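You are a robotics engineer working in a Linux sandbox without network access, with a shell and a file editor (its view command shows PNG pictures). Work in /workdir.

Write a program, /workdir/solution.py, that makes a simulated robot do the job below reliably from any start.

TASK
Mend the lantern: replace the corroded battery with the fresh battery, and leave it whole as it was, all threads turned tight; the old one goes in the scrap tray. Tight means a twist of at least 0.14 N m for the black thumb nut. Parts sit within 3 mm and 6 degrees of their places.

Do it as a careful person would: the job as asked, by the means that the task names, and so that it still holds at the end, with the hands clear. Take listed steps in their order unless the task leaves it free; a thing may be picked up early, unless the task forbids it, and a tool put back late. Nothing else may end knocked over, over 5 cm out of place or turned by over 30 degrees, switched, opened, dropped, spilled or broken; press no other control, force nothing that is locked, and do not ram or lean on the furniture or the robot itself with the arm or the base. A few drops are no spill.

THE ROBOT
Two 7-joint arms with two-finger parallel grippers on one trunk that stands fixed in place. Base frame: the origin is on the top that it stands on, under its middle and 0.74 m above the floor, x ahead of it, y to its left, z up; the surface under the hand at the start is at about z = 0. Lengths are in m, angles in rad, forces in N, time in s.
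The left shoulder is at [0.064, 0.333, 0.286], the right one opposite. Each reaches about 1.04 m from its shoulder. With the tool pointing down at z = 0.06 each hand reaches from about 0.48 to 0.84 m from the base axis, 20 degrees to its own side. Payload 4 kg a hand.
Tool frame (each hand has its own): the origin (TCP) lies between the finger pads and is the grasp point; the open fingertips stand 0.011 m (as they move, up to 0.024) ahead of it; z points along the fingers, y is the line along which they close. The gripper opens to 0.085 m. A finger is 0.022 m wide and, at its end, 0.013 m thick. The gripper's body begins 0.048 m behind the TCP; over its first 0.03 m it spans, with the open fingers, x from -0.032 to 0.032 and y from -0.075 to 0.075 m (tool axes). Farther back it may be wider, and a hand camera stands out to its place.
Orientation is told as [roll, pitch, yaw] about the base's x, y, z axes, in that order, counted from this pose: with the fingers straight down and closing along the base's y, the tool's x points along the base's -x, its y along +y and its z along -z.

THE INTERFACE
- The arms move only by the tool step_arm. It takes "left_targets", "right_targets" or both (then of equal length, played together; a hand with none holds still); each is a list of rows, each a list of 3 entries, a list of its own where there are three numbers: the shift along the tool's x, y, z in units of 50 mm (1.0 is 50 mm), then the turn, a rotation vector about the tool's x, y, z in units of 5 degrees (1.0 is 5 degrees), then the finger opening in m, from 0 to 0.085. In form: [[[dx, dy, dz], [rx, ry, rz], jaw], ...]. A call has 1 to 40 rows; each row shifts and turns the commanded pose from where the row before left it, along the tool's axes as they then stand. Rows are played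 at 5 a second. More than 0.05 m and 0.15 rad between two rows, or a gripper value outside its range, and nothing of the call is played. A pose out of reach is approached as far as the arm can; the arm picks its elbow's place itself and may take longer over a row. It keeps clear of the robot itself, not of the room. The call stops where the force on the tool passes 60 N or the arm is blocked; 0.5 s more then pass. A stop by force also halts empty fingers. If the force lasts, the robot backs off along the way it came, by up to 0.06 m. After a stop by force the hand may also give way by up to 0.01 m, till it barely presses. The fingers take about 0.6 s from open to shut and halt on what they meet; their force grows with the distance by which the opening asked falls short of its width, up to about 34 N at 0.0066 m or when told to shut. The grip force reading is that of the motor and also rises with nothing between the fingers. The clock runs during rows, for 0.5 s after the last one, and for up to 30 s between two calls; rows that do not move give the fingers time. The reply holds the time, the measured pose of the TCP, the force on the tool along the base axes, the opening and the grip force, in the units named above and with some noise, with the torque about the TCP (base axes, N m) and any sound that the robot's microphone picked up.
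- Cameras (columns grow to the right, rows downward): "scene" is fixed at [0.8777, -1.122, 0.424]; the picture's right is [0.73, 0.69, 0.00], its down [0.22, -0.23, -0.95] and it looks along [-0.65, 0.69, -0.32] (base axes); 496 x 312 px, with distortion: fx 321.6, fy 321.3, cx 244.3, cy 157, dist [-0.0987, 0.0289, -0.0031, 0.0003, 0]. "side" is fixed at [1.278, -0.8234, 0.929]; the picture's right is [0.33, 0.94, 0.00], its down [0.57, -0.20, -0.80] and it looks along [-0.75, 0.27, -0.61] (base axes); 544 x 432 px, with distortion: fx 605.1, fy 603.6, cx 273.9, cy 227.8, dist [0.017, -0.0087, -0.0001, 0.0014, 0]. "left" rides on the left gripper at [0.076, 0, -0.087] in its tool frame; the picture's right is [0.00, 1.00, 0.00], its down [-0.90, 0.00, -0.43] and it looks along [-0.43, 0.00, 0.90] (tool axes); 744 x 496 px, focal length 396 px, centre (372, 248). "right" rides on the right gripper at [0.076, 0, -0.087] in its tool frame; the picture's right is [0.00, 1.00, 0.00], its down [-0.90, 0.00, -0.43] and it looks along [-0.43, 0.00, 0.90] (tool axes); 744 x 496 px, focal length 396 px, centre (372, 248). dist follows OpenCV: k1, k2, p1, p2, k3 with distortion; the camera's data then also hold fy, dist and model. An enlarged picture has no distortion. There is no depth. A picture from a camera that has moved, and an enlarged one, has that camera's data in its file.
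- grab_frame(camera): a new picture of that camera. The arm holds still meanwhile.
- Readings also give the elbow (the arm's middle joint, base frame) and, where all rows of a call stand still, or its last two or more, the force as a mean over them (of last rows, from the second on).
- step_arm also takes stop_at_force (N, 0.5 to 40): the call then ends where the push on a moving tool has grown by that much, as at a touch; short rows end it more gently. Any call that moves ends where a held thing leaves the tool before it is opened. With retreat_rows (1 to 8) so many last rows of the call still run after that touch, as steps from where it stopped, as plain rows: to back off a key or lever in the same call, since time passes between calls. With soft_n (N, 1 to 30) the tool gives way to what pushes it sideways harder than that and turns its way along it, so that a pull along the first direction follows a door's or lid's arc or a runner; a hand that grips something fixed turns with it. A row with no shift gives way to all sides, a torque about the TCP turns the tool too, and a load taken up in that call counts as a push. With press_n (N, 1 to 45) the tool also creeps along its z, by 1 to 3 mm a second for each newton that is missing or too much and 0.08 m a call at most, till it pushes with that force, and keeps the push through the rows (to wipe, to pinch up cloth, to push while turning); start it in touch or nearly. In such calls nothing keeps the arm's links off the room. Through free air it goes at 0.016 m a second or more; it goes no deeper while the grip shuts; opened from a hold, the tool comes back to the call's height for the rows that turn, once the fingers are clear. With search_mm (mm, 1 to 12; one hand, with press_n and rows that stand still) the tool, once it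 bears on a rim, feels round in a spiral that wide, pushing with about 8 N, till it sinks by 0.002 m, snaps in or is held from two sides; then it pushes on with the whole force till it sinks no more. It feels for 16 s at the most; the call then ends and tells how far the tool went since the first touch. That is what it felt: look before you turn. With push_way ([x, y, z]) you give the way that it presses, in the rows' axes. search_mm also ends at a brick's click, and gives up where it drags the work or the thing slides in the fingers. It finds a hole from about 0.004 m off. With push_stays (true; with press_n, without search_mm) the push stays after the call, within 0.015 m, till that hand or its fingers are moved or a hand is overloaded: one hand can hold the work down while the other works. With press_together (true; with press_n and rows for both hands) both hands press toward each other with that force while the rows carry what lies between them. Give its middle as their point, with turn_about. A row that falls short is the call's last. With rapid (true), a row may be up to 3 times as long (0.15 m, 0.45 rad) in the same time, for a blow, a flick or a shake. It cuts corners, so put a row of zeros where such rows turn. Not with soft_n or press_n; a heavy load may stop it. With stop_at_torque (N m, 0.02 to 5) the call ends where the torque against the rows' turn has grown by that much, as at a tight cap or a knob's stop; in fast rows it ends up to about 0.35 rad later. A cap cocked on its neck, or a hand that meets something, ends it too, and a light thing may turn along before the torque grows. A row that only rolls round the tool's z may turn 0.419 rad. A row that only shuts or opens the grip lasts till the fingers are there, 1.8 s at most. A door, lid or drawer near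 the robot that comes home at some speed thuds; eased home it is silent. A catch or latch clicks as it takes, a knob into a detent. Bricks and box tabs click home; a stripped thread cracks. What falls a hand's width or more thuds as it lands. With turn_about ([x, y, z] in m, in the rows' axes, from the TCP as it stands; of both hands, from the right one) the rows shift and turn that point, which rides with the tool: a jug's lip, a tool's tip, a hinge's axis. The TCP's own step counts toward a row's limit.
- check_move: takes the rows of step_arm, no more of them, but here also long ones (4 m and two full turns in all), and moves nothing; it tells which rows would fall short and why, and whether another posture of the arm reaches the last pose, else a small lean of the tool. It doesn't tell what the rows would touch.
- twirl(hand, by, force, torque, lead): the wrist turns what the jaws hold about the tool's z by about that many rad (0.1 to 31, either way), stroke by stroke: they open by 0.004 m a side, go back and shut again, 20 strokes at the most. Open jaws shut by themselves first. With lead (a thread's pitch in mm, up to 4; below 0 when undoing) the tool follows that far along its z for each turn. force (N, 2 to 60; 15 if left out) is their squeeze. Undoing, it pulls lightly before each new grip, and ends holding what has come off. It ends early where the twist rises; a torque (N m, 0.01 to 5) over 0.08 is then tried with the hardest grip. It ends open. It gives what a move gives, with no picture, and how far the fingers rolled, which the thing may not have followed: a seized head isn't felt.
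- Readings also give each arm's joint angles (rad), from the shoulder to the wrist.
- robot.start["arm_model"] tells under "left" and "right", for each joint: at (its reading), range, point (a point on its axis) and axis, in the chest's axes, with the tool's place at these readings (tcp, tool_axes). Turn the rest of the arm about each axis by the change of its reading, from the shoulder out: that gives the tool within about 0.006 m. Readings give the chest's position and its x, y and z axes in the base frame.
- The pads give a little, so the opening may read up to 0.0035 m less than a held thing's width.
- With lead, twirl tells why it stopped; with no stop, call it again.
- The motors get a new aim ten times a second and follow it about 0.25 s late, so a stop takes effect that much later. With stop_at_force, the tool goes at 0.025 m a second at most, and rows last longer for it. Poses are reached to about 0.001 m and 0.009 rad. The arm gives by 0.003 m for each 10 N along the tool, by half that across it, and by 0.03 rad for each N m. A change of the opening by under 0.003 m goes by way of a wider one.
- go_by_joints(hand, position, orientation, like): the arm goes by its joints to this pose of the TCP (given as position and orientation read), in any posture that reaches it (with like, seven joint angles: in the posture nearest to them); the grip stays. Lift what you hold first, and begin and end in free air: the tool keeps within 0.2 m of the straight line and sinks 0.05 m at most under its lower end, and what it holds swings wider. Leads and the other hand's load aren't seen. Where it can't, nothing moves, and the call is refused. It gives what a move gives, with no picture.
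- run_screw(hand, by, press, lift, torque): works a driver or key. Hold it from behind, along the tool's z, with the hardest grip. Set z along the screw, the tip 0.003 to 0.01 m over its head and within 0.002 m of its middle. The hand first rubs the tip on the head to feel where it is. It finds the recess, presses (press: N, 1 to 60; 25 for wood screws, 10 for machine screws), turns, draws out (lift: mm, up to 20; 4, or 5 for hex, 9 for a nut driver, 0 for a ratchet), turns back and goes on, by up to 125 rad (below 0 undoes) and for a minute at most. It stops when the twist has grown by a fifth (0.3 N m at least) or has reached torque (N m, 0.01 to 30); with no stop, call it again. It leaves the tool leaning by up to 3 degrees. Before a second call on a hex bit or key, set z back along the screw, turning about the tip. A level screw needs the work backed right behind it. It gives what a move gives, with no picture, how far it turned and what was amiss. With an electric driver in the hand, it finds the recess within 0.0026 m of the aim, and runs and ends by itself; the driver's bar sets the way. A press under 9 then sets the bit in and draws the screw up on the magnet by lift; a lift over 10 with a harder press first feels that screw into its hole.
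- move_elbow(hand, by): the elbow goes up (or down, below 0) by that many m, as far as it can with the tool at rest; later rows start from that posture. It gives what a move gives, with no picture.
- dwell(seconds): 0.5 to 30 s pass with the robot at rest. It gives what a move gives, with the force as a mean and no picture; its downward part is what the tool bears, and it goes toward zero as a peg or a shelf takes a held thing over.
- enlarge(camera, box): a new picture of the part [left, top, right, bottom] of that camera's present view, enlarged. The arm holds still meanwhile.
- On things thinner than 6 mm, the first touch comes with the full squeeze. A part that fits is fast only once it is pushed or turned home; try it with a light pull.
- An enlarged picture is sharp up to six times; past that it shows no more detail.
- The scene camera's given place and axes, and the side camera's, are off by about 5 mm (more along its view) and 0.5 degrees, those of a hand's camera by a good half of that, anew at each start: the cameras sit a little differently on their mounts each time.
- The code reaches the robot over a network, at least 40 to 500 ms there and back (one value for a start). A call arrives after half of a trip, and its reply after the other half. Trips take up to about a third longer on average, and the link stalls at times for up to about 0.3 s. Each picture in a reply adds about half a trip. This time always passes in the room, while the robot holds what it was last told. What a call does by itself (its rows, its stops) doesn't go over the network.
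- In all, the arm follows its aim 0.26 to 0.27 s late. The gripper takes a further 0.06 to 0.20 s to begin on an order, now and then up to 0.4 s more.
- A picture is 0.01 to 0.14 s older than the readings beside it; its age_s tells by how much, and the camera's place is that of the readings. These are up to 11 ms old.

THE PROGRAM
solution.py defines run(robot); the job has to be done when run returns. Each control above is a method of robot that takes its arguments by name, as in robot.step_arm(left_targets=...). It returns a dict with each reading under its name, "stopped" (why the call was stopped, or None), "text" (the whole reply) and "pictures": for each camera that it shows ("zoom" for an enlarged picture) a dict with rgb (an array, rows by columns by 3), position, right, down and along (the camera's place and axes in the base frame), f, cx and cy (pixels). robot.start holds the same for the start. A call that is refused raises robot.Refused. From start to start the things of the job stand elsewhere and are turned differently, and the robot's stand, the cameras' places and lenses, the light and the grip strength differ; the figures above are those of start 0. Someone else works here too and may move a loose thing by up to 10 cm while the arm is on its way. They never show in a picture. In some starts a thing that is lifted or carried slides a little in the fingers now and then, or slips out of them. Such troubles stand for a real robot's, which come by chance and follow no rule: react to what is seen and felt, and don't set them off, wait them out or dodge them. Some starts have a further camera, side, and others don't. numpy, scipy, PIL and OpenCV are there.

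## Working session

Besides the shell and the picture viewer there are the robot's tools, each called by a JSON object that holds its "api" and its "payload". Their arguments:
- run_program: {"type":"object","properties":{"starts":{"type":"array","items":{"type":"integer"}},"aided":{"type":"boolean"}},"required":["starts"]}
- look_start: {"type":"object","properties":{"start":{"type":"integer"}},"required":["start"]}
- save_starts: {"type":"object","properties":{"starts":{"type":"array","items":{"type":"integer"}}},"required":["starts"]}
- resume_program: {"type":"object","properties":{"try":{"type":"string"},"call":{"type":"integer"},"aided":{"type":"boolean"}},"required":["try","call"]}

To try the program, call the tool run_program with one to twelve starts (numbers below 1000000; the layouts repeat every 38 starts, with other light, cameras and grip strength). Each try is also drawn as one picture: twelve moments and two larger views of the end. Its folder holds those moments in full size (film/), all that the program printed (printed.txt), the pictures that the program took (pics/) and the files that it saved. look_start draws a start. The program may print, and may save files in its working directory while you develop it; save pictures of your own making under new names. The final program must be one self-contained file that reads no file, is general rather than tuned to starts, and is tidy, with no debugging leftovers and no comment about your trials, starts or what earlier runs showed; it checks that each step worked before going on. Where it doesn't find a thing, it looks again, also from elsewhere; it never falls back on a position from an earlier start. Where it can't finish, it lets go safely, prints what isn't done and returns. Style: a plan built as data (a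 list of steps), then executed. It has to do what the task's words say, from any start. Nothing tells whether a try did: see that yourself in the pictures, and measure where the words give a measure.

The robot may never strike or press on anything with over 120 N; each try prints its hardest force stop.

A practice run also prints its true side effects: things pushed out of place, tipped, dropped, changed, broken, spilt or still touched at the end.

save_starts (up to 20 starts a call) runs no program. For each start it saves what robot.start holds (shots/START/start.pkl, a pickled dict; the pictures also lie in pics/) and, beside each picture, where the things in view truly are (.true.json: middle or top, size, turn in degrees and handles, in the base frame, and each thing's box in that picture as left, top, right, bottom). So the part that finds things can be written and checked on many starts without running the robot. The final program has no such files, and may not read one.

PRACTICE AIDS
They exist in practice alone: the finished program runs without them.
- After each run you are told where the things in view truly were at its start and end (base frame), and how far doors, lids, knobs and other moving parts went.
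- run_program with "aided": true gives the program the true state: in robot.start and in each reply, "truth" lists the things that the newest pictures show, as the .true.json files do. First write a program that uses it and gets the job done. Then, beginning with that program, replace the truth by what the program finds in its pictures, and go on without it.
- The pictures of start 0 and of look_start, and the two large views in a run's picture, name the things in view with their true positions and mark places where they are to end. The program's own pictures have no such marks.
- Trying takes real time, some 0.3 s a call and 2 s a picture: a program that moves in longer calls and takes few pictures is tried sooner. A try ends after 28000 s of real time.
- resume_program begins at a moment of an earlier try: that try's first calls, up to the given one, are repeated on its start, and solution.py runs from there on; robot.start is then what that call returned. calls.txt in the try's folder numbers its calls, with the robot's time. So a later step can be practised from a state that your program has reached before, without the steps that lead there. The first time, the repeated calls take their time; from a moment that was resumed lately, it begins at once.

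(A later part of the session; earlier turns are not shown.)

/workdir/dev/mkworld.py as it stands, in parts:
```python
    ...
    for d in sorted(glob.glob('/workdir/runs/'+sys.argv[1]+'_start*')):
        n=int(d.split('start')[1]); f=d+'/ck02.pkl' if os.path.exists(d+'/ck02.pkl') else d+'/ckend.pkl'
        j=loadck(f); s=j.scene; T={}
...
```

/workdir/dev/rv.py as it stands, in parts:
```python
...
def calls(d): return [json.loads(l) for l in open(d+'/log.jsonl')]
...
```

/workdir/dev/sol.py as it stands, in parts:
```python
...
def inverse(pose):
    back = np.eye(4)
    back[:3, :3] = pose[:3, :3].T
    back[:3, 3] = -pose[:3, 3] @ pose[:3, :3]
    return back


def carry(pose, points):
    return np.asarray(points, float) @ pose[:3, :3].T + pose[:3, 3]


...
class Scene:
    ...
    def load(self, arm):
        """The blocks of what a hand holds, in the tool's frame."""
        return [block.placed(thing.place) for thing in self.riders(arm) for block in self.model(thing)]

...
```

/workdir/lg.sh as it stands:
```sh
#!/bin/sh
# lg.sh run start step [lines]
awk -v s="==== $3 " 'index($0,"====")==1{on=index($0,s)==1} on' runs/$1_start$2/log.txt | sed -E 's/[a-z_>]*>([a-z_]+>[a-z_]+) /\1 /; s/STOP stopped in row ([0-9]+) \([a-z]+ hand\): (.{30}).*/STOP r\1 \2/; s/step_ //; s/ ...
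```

```bash
cd /workdir; ./lg.sh 025 9 2 400 | sed 's/| head.*//' | grep -v "settle\|swing" | (head -24; echo ...; tail -22);  ./lg.sh 025 12 2 400 | sed 's/| head.*//' | grep -v "settle\|swing" | head -52; ./lg.sh 025 7 2 400 | sed 's/| head.*//' | grep -v "settle\|swing" | tail -14
```

```text
==== 2 make room to work on the lantern (call 23)
       search lantern good 87/165 doubt 0.1 ERR(-3.4 -1.9 0.0) -0.4F tilt 0/0.0
       sight lantern good 87/165 doubt 0.1 ERR(-3.4 -1.9 0.0) -0.4F tilt 0/0.0
  27 t119 r reach_for>grip (0.2387 -0.3603 0.2828) y-2.20 w0.0403 F(-0.2 -0.0 -0.0)
       search lantern None 
       sight lantern BAD 56/150 doubt 0.2 ERR(-3.4 -1.9 0.0) -0.4F tilt 0/0.0
       search lantern None 
       sight lantern BAD 75/167 doubt 0.1 ERR(-3.4 -1.9 0.0) -0.4F tilt 0/0.0
       search lantern None 
       sight lantern BAD 95/210 doubt 0.1 ERR(-3.4 -1.9 0.0) -0.4F tilt 0/0.0
       search lantern good 116/188 doubt 0.2 ERR(-3.3 0.5 0.0) -0.2F tilt 0/0.0
       sight lantern good 114/188 doubt 0.2 ERR(-5.0 -1.9 0.0) -1.0F tilt 0/0.0
  36 t158 r take>reach_for (0.2364 -0.3606 0.2225) y-2.21 w0.0403 F(-0.1 -0.4 -0.3)
       search lantern None 
       sight lantern BAD 50/165 doubt 0.2 ERR(-5.0 -1.9 0.0) -1.0F tilt 0/0.0
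!!!! TROUBLE the fingers do not get round the lantern [('make_room', 1457), ('haul', 1364), ('take', 1264), ('reach_for', 1248)]
  38 t165 r recover (0.2364 -0.3613 0.2503) y-2.21 w0.0403 F(0.3 -0.2 1.1) cpu4.7
==== 2 make room to work on the lantern (call 38)
       search lantern None 
       sight lantern BAD 51/167 doubt 0.2 ERR(-5.0 -1.9 0.0) -1.0F tilt 0/0.0
       search lantern None 
       sight lantern BAD 83/210 doubt 0.2 ERR(-5.0 -1.9 0.0) -1.0F tilt 0/0.0
       search lantern good 111/188 doubt 0.2 ERR(-3.0 0.6 0.0) -0.2F tilt 0/0.0
       sight lantern good 109/188 doubt 0.2 ERR(-4.8 -1.9 0.0) -1.0F tilt 0/0.0
...
       sight lantern good 76/151 doubt 0.2 ERR(2.6 2.5 0.0) -0.5F tilt 0/0.0
 139 t813 r take>reach_for (0.2442 -0.3561 0.2205) y-2.21 w0.0403 F(0.8 0.2 -0.1) cpu7.0
       search lantern None 
       sight lantern BAD 69/164 doubt 0.1 ERR(2.6 2.5 0.0) -0.5F tilt 0/0.0
 141 t822 r take>reach_for (0.2441 -0.3562 0.1860) y-2.21 w0.0403 F(0.0 0.4 0.8) cpu7.1
       search lantern None 
       sight lantern BAD 68/180 doubt 0.1 ERR(2.6 2.5 0.0) -0.5F tilt 0/0.0
 144 t833 r take>grip (0.2444 -0.3569 0.1819) y-2.21 w0.0132 F(-0.7 1.3 0.1)
 145 t834 r take>go (0.2450 -0.3569 0.1938) y-2.21 w0.0132 F(0.8 1.0 -10.1)
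       held lantern True good 98/110 doubt 0.4 ERR(1.9 2.5 6.7) -0.6F tilt 0/0.3 in hand [  0.6   0.  175.1]
 147 t840 r haul>go (0.3368 -0.3423 0.1852) y-1.81 w0.0132 F(-0.1 0.1 -10.3)
 148 t841 r lower>go (0.3368 -0.3410 0.1838) y-1.81 w0.0132 F(0.5 -0.3 -9.4)
       held lantern True good 100/110 doubt 0.4 ERR(0.8 3.0 7.5) -0.2F tilt 0/0.1 in hand [2.000e-01 1.000e-01 1.753e+02]
 150 t843 r lower>touch (0.3369 -0.3401 0.1820) y-1.81 w0.0132 F(-1.1 -0.5 -8.5) STOP r4 the force on the tool changed 
!!!! TROUBLE the lantern does not go down to its place [('make_room', 1457), ('haul', 1367), ('lower', 1300)]
 151 t844 r recover>touch (0.3368 -0.3396 0.1820) y-1.81 w0.0132 F(-0.4 -1.3 -10.6) STOP r3 the force on the tool changed 
 152 t846 r release>grip (0.3366 -0.3395 0.1818) y-1.81 w0.0401 F(-0.4 0.1 -1.6)
 153 t849 r release>go (0.3367 -0.3396 0.2204) y-1.81 w0.0401 F(-0.4 0.8 -0.4)
 154 t851 r release>go (0.3366 -0.3384 0.2794) y-1.81 w0.0401 F(-0.4 0.1 -0.3)
==== 2 make room to work on the lantern (call 154)
       search lantern good 96/186 doubt 0.1 ERR(-0.4 -1.6 0.0) -0.5F tilt 0/0.0
       sight lantern good 96/186 doubt 0.1 ERR(-0.4 -1.6 0.0) -0.5F tilt 0/0.0
==== 2 make room to work on the lantern (call 21)
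       search lantern good 97/165 doubt 0.1 ERR(-0.3 -2.0 0.0) 0.0F tilt 0/0.0
       sight lantern good 96/165 doubt 0.1 ERR(-0.2 -1.9 0.0) -0.0F tilt 0/0.0
  27 t131 r reach_for>grip (0.2282 -0.1862 0.2827) y-1.43 w0.0399 F(0.1 0.1 -0.0)
       search lantern good 85/150 doubt 0.1 ERR(-1.1 1.0 0.0) -0.2F tilt 0/0.0
       sight lantern good 85/150 doubt 0.1 ERR(-1.1 1.0 0.0) -0.2F tilt 0/0.0
  29 t139 r take>reach_for (0.2272 -0.1830 0.2217) y-1.44 w0.0399 F(0.2 0.4 -0.4) cpu3.7
       search lantern None 
       sight lantern good 96/164 doubt 0.1 ERR(-0.8 1.0 0.0) -0.2F tilt 0/0.0
  31 t147 r take>reach_for (0.2297 -0.1824 0.1830) y-1.43 w0.0399 F(-0.1 0.3 0.4) cpu4.6
       search lantern None 
       sight lantern BAD 74/177 doubt 0.1 ERR(-0.8 1.0 0.0) -0.2F tilt 0/0.0
  34 t158 r take>grip (0.2286 -0.1831 0.1833) y-1.44 w0.0135 F(1.2 -0.1 0.2)
  35 t159 r take>go (0.2280 -0.1834 0.1954) y-1.44 w0.0135 F(0.0 0.7 -10.6)
       held lantern True good 108/116 doubt 0.3 ERR(-0.5 -0.0 5.2) -0.1F tilt 0/0.3 in hand [  0.2  -0.2 178.2]
  37 t163 r haul>go (0.2362 -0.1675 0.1935) y-1.59 w0.0172 F(0.4 -0.4 0.5) STOP r4 the force on the tool changed 
!!!! TROUBLE the hand was stopped on its way [('make_room', 1457), ('haul', 1365), ('go', 631)]
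  38 t165 r recover>grip (0.2359 -0.1669 0.1934) y-1.59 w0.0250 F(0.7 -0.2 -0.1)
  39 t168 r recover (0.2360 -0.1664 0.2502) y-1.59 w0.0250 F(0.3 -0.1 1.0)
==== 2 make room to work on the lantern (call 39)
       search lantern good 75/149 doubt 0.1 ERR(-3.6 1.2 0.0) -0.6 tilt 0/0.0
       sight lantern good 75/148 doubt 0.1 ERR(-3.6 1.2 0.0) -0.6F tilt 0/0.0
  43 t191 r reach_for>grip (0.2332 -0.1658 0.2833) y-1.60 w0.0402 F(-0.1 0.1 -0.1)
       search lantern good 89/150 doubt 0.2 ERR(-1.2 1.4 0.0) -0.3 tilt 0/0.0
       sight lantern good 89/150 doubt 0.2 ERR(-1.2 1.4 0.0) -0.3 tilt 0/0.0
!!!! TROUBLE the lantern has moved [('make_room', 1457), ('haul', 1364), ('take', 1264), ('reach_for', 1244)]
==== 2 make room to work on the lantern (call 44)
       search lantern good 96/141 doubt 0.1 ERR(-1.1 1.2 0.0) -0.6F tilt 0/0.0
       sight lantern good 95/141 doubt 0.1 ERR(-1.1 1.2 0.0) -0.5 tilt 0/0.0
  48 t220 r reach_for>grip (0.2359 -0.1662 0.2831) y-1.59 w0.0402 F(-0.1 0.2 0.0)
       search lantern good 88/150 doubt 0.2 ERR(-1.3 1.5 0.0) -0.3 tilt 0/0.0
       sight lantern good 88/150 doubt 0.2 ERR(-1.3 1.5 0.0) -0.3 tilt 0/0.0
  50 t231 r take>reach_for (0.2357 -0.1645 0.2206) y-1.59 w0.0402 F(-0.3 0.0 -0.9) cpu7.0
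       search lantern None 
       sight lantern good 88/163 doubt 0.1 ERR(-1.3 1.4 0.0) -0.4 tilt 0/0.0
  53 t243 r take>reach_for (0.2358 -0.1658 0.1836) y-1.59 w0.0402 F(-0.7 0.0 0.1)
       search lantern None 
       sight lantern BAD 77/178 doubt 0.1 ERR(-1.3 1.4 0.0) -0.4 tilt 0/0.0
  55 t252 r take>grip (0.2364 -0.1657 0.1838) y-1.59 w0.0140 F(1.9 -0.1 0.1) cpu6.4
  56 t254 r take>go (0.2363 -0.1652 0.1960) y-1.59 w0.0135 F(1.2 0.9 -9.3)
       held lantern True good 103/117 doubt 0.3 ERR(0.1 -0.1 5.0) -0.2 tilt 0/0.4 in hand [ -0.9  -0.2 179. ]
  58 t258 r haul>go (0.2562 -0.1462 0.1904) y-0.80 w0.0135 F(0.2 -0.4 -9.1)
  59 t260 r lower>go (0.2566 -0.1442 0.1874) y-0.80 w0.0135 F(0.8 0.4 -11.1)
       held lantern True good 106/117 doubt 0.3 ERR(-0.5 -0.1 5.7) 0.3 tilt 0/0.4 in hand [-0.000e+00 -1.000e-01  1.787e+02]
  61 t264 r lower>touch (0.2560 -0.1447 0.1840) y-0.80 w0.0135 F(-0.1 -0.2 -9.0) STOP r4 the force on the tool changed 
!!!! TROUBLE the lantern does not go down to its place [('make_room', 1457), ('haul', 1367), ('lower', 1300)]
  62 t265 r recover>touch (0.2562 -0.1446 0.1839) y-0.80 w0.0135 F(-0.1 -0.1 -9.2) STOP r2 the force on the tool changed 
  63 t267 r release>grip (0.2563 -0.1445 0.1839) y-0.80 w0.0397 F(-0.1 -0.4 -1.0)
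  64 t270 r release>go (0.2566 -0.1442 0.2239) y-0.80 w0.0397 F(0.3 0.6 1.0)
  65 t273 r release>go (0.2564 -0.1453 0.2828) y-0.80 w0.0397 F(0.1 -0.3 -0.5)
==== 2 make room to work on the lantern (call 65)
       search lantern good 97/162 doubt 0.1 ERR(1.6 -1.6 0.0) 0.4 tilt 0/0.0
  29 t124 r take>go (0.2647 -0.2715 0.1965) y-1.68 w0.0136 F(0.5 -0.3 -10.4)
       held lantern True good 114/131 doubt 0.3 ERR(0.9 -0.7 3.3) -0.2F tilt 0/0.5 in hand [  0.2   0.2 180.2]
  31 t128 r haul>go (0.3219 -0.2690 0.1919) y-1.28 w0.0136 F(-0.1 0.1 -10.5)
  32 t129 r lower>go (0.3221 -0.2689 0.1881) y-1.27 w0.0136 F(-0.6 0.1 -10.1)
       held lantern True good 110/126 doubt 0.3 ERR(1.8 -1.0 4.4) 0.2F tilt 1/0.4 in hand [ -0.9   0.4 179.7]
  35 t133 r lower>touch (0.3220 -0.2695 0.1842) y-1.28 w0.0136 F(-0.2 -0.1 -10.3) STOP r4 the force on the tool changed 
!!!! TROUBLE the lantern does not go down to its place [('make_room', 1457), ('haul', 1367), ('lower', 1300)]
  36 t134 r recover>touch (0.3222 -0.2682 0.1835) y-1.28 w0.0136 F(1.0 0.2 -9.3) STOP r3 the force on the tool changed 
  37 t136 r release>grip (0.3221 -0.2682 0.1835) y-1.28 w0.0401 F(-0.1 -0.1 -2.0)
  38 t139 r release>go (0.3216 -0.2692 0.2232) y-1.28 w0.0401 F(0.8 -0.7 1.0)
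  39 t141 r release>go (0.3217 -0.2694 0.2838) y-1.28 w0.0401 F(-0.4 -1.1 0.1)
==== 2 make room to work on the lantern (call 39)
       search lantern None 
       sight lantern good 103/185 doubt 0.1 ERR(0.5 -1.0 0.0) -0.7F tilt 0/0.0
```

```bash
cd /workdir; python - <<'EOF'
import json
for s,ns in ((12,(35,37,38)),(2,(711,712))):
  for l in open(f'/workdir/runs/025_start{s}/log.jsonl'):
    c=json.loads(l)
    if c['n'] in ns:
        print(c['n'],[x for x in c['reply']['text'].splitlines() if not x.startswith(('left','truth','chest'))], c['reply'].keys() if c['n']==37 else '')
EOF
cat runs/025_start12/printed.txt | tail -5; ls runs/025_start12/film
```

```text
35 ['time: 159.3', 'right_position: [0.228, -0.1834, 0.1954]', 'right_orientation: [-0.002, -0.004, -1.435]', 'right_contact_force: [0.0, 0.7, -10.6]', 'right_wrist_torque: [-0.05, -0.01, 0.0]', 'right_grip_width: 0.0135', 'right_finger_force: 38.3', 'right_joint angles: [0.709, -0.042, -0.005, 2.307, 0.003, 0.88, 0.99]', 'right_elbow: [0.0498, -0.3471, 0.7046]', "right joints allow a turn about the tool's z of: [4.014, -2.094]"] 
37 ['time: 162.9', 'right_position: [0.2362, -0.1675, 0.1935]', 'right_orientation: [0.002, 0.001, -1.592]', 'right_contact_force: [0.4, -0.4, 0.5]', 'right_wrist_torque: [0.02, 0.03, 0.01]', 'right_grip_width: 0.0172', 'right_finger_force: 0.0', 'right_joint angles: [0.712, -0.002, -0.026, 2.278, 0.0, 0.862, 0.812]', 'right_elbow: [0.0623, -0.3345, 0.7075]', "right joints allow a turn about the tool's z of: [3.84, -2.094]", "stopped in row 4 (right hand): the force on the tool changed by as much as was asked; the commanded pose now lies on the row's line, as far along as the tool got"] dict_keys(['stopped', 'text', 'time', 'left_position', 'left_orientation', 'left_contact_force',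 'left_wrist_torque', 'left_grip_width', 'left_finger_force', 'left_joint angles', 'left_elbow', 'right_position', 'right_orientation', 'right_contact_force', 'right_wrist_torque', 'right_grip_width', 'right_finger_force', 'right_joint angles', 'right_elbow', "right joints allow a turn about the tool's z of", 'chest position', 'chest axes', 'stopped in row 4 (right hand)', 'truth'])
38 ['time: 164.7', 'right_position: [0.2359, -0.1669, 0.1934]', 'right_orientation: [0.0, -0.005, -1.592]', 'right_contact_force: [0.2, 0.5, 0.4]', 'right_mean force: [0.65, -0.2, -0.07]', 'right_wrist_torque: [0.04, 0.03, 0.03]', 'right_grip_width: 0.025', 'right_finger_force: 0.0', 'right_joint angles: [0.717, 0.003, -0.031, 2.271, 0.005, 0.869, 0.798]', 'right_elbow: [0.0647, -0.3347, 0.7073]', "right joints allow a turn about the tool's z of: [3.84, -2.094]"] 
711 ['time: 1539.8', 'right_position: [0.3491, -0.2961, 0.1433]', 'right_orientation: [0.009, 0.009, -3.0]', 'right_contact_force: [-0.1, 2.8, 1.5]', 'right_mean force: [0.18, 0.97, 1.47]', 'right_wrist_torque: [0.05, 0.04, 0.04]', 'right_grip_width: 0.0566', 'right_finger_force: 38.0', 'right_joint angles: [0.115, 0.216, -0.007, 2.243, 0.017, 0.674, 0.005]', 'right_elbow: [0.148, -0.3266, 0.6973]', "right joints allow a turn about the tool's z of: [4.712, -4.712]"] 
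712 ['time: 1542.5', 'right_position: [0.3488, -0.2965, 0.1395]', 'right_orientation: [0.005, 0.009, -3.0]', 'right_contact_force: [-0.8, -0.3, 3.4]', 'right_mean force: [0.28, 1.1, 1.85]', 'right_wrist_torque: [0.2, -0.02, 0.0]', 'right_grip_width: 0.0566', 'right_finger_force: 38.0', 'right_joint angles: [0.108, 0.223, -0.009, 2.251, 0.01, 0.658, 0.016]', 'right_elbow: [0.1525, -0.3224, 0.6961]', "right joints allow a turn about the tool's z of: [4.712, -4.712]"] 
take off the first nut: the first nut does not go down to its place
take off the first nut: the first nut does not go down to its place
take off the first nut: the first nut does not go down to its place
Not done: take off the first nut; take off the second nut; take off the hood; take off the globe; take off the deck; see which way the battery lies; take out the bar; scrap the corroded battery; put in the fresh battery; put back the bar; put back the deck; put back the globe; put back the hood; screw on the second nut; screw on the first nut; tighten the first nut; tighten the second nut; return the lantern to its place; take the hands away
sim 708 real 1229 cpu 158 calls 182 pics 48
00_0s.png
01_24s.png
02_52s.png
03_104s.png
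04_148s.png
05_190s.png
06_252s.png
07_316s.png
08_403s.png
09_477s.png
10_603s.png
11_708s.png
```

```bash
cd /workdir/dev; sed -i "s/'\/ck02.pkl' if os.path.exists(d+'\/ck02.pkl')/'\/ck02.pkl' if os.path.exists(d+'\/ck02.pkl')/" mkworld.py; python mkworld.py 025; cat > el.py <<'EOF'
from rv import *
import pickle
W=pickle.load(open('world.pkl','rb'))
print({n:[round(0.37-carry(inverse(w['table']),(0.06,y,0))[1],2) for y in(0.33,-0.33)] for n,w in sorted(W.items())})
for d in sorted(glob.glob('/workdir/runs/'+sys.argv[1]+'_start*')):
    out={}; key=None
    for c in calls(d):
        if c['call']!='step_arm': continue
        side='left' if 'left_targets' in c['args'] else 'right'; r=c['reply']
        sh=np.array([0.06,0.33 if side=='left' else -0.33]); p=np.array(r[side+'_position'][:2])-sh; e=np.array(r[side+'_elbow'][:2])-sh
        lat=(p[0]*e[1]-p[1]*e[0])/np.linalg.norm(p)
        k=('un' if 'unscrew' in c['where'] else 'on' if 'screw_on' in c['where'] else 'other',round(np.linalg.norm(p)/0.04)*4)
        if k[0]=='other': k='other'
        out[k]=max(out.get(k,0),round(abs(lat),2))
    print(d[-8:],out)
EOF
python el.py 025
```

```text
0 (0.3732 -0.2603 0.0000) -45.1 lant 3mm -0.1 | tray 2mm 0.0 | leaf 2mm 0.5 | fres 2mm -0.4
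1 (0.3745 -0.2603 -0.0000) -44.8 lant 3mm 0.1 | tray 0mm -0.3 | leaf 1mm -0.2 | fres 2mm -0.2
10 (0.3735 -0.2561 -0.0000) -44.8 lant 3mm -0.6 | tray 5mm -0.3 | leaf 3mm -0.5 | fres 6mm 0.1
12 (0.2362 -0.1213 -0.0000) -45.4 lant 3mm -0.4 | tray 1mm 0.4 | leaf 2mm -0.2 | fres 2mm -0.7
2 (0.3770 -0.2588 0.0000) -45.3 lant 2mm 0.4 | tray 2mm 0.0 | leaf 4mm -0.1 | fres 2mm 0.3
3 (0.3834 0.2632 0.0000) -135.0 lant 1mm 0.1 | tray 2mm -0.3 | leaf 4mm -0.2 | fres 2mm 0.0
4 (0.3738 -0.2575 0.0000) -44.7 lant 2mm 0.4 | tray 4mm -0.2 | leaf 4mm 0.4 | fres 4mm 0.6
5 (0.3781 -0.2563 0.0000) -45.2 lant 2mm 0.4 | tray 4mm 0.2 | leaf 4mm -0.2 | fres 2mm -0.3
7 (0.3782 -0.2574 0.0000) -45.4 lant 3mm -0.1 | tray 5mm 0.8 | leaf 2mm 0.5 | fres 3mm -0.0
9 (0.3111 -0.1901 0.0000) -45.2 lant 3mm -0.7 | tray 1mm -0.1 | leaf 6mm 0.1 | fres 3mm -0.8
{0: [np.float64(0.17), np.float64(0.64)], 1: [np.float64(0.17), np.float64(0.64)], 2: [np.float64(0.18), np.float64(0.65)], 3: [np.float64(0.65), np.float64(0.18)], 4: [np.float64(0.17), np.float64(0.64)], 5: [np.float64(0.18), np.float64(0.65)], 6: [np.float64(0.17), np.float64(0.64)], 7: [np.float64(0.18), np.float64(0.65)], 8: [np.float64(0.18), np.float64(0.65)], 9: [np.float64(0.18), np.float64(0.65)], 10: [np.float64(0.18), np.float64(0.64)], 11: [np.float64(0.46), np.float64(0.46)], 12: [np.float64(0.18), np.float64(0.64)], 14: [np.float64(0.46), np.float64(0.46)], 17: [np.float64(0.17), np.float64(0.64)], 19: [np.float64(0.46), np.float64(0.46)], 20: [np.float64(0.6), np.float64(0.6)], 23: [np.float64(0.46), np.float64(0.46)], 24: [np.float64(0.46), np.float64(0.46)], 26: [np.float64(0.46), np.float64(0.46)], 27: [np.float64(0.19), np.float64(0.65)], 29: [np.float64(0.17), np.float64(0.64)], 30: [np.float64(0.17), np.float64(0.64)], 31: [np.float64(0.17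), np.float64(0.64)], 32: [np.float64(0.46), np.float64(0.46)], 33: [np.float64(0.47), np.float64(0.46)], 34: [np.float64(0.56), np.float64(0.56)]}
5_start0 {'other': np.float64(0.27), ('un', 28): np.float64(0.28)}
5_start1 {'other': np.float64(0.29), ('un', 32): np.float64(0.26), ('un', 20): np.float64(0.3), ('on', 20): np.float64(0.01), ('on', 32): np.float64(0.25)}
_start10 {'other': np.float64(0.29), ('un', 32): np.float64(0.28), ('un', 20): np.float64(0.29), ('on', 20): np.float64(0.27), ('on', 32): np.float64(0.26)}
_start12 {'other': np.float64(0.27), ('un', 28): np.float64(0.28)}
5_start2 {'other': np.float64(0.26), ('un', 32): np.float64(0.28), ('on', 28): np.float64(0.27)}
5_start3 {'other': np.float64(0.24), ('un', 28): np.float64(0.25), ('un', 36): np.float64(0.29), ('on', 36): np.float64(0.25), ('on', 28): np.float64(0.21)}
5_start4 {'other': np.float64(0.11), ('un', 20): np.float64(0.3)}
5_start5 {'other': np.float64(0.2), ('un', 56): np.float64(0.2), ('un', 52): np.float64(0.2)}
5_start7 {'other': np.float64(0.25), ('un', 28): np.float64(0.28)}
5_start9 {'other': np.float64(0.27), ('un', 28): np.float64(0.29)}
```

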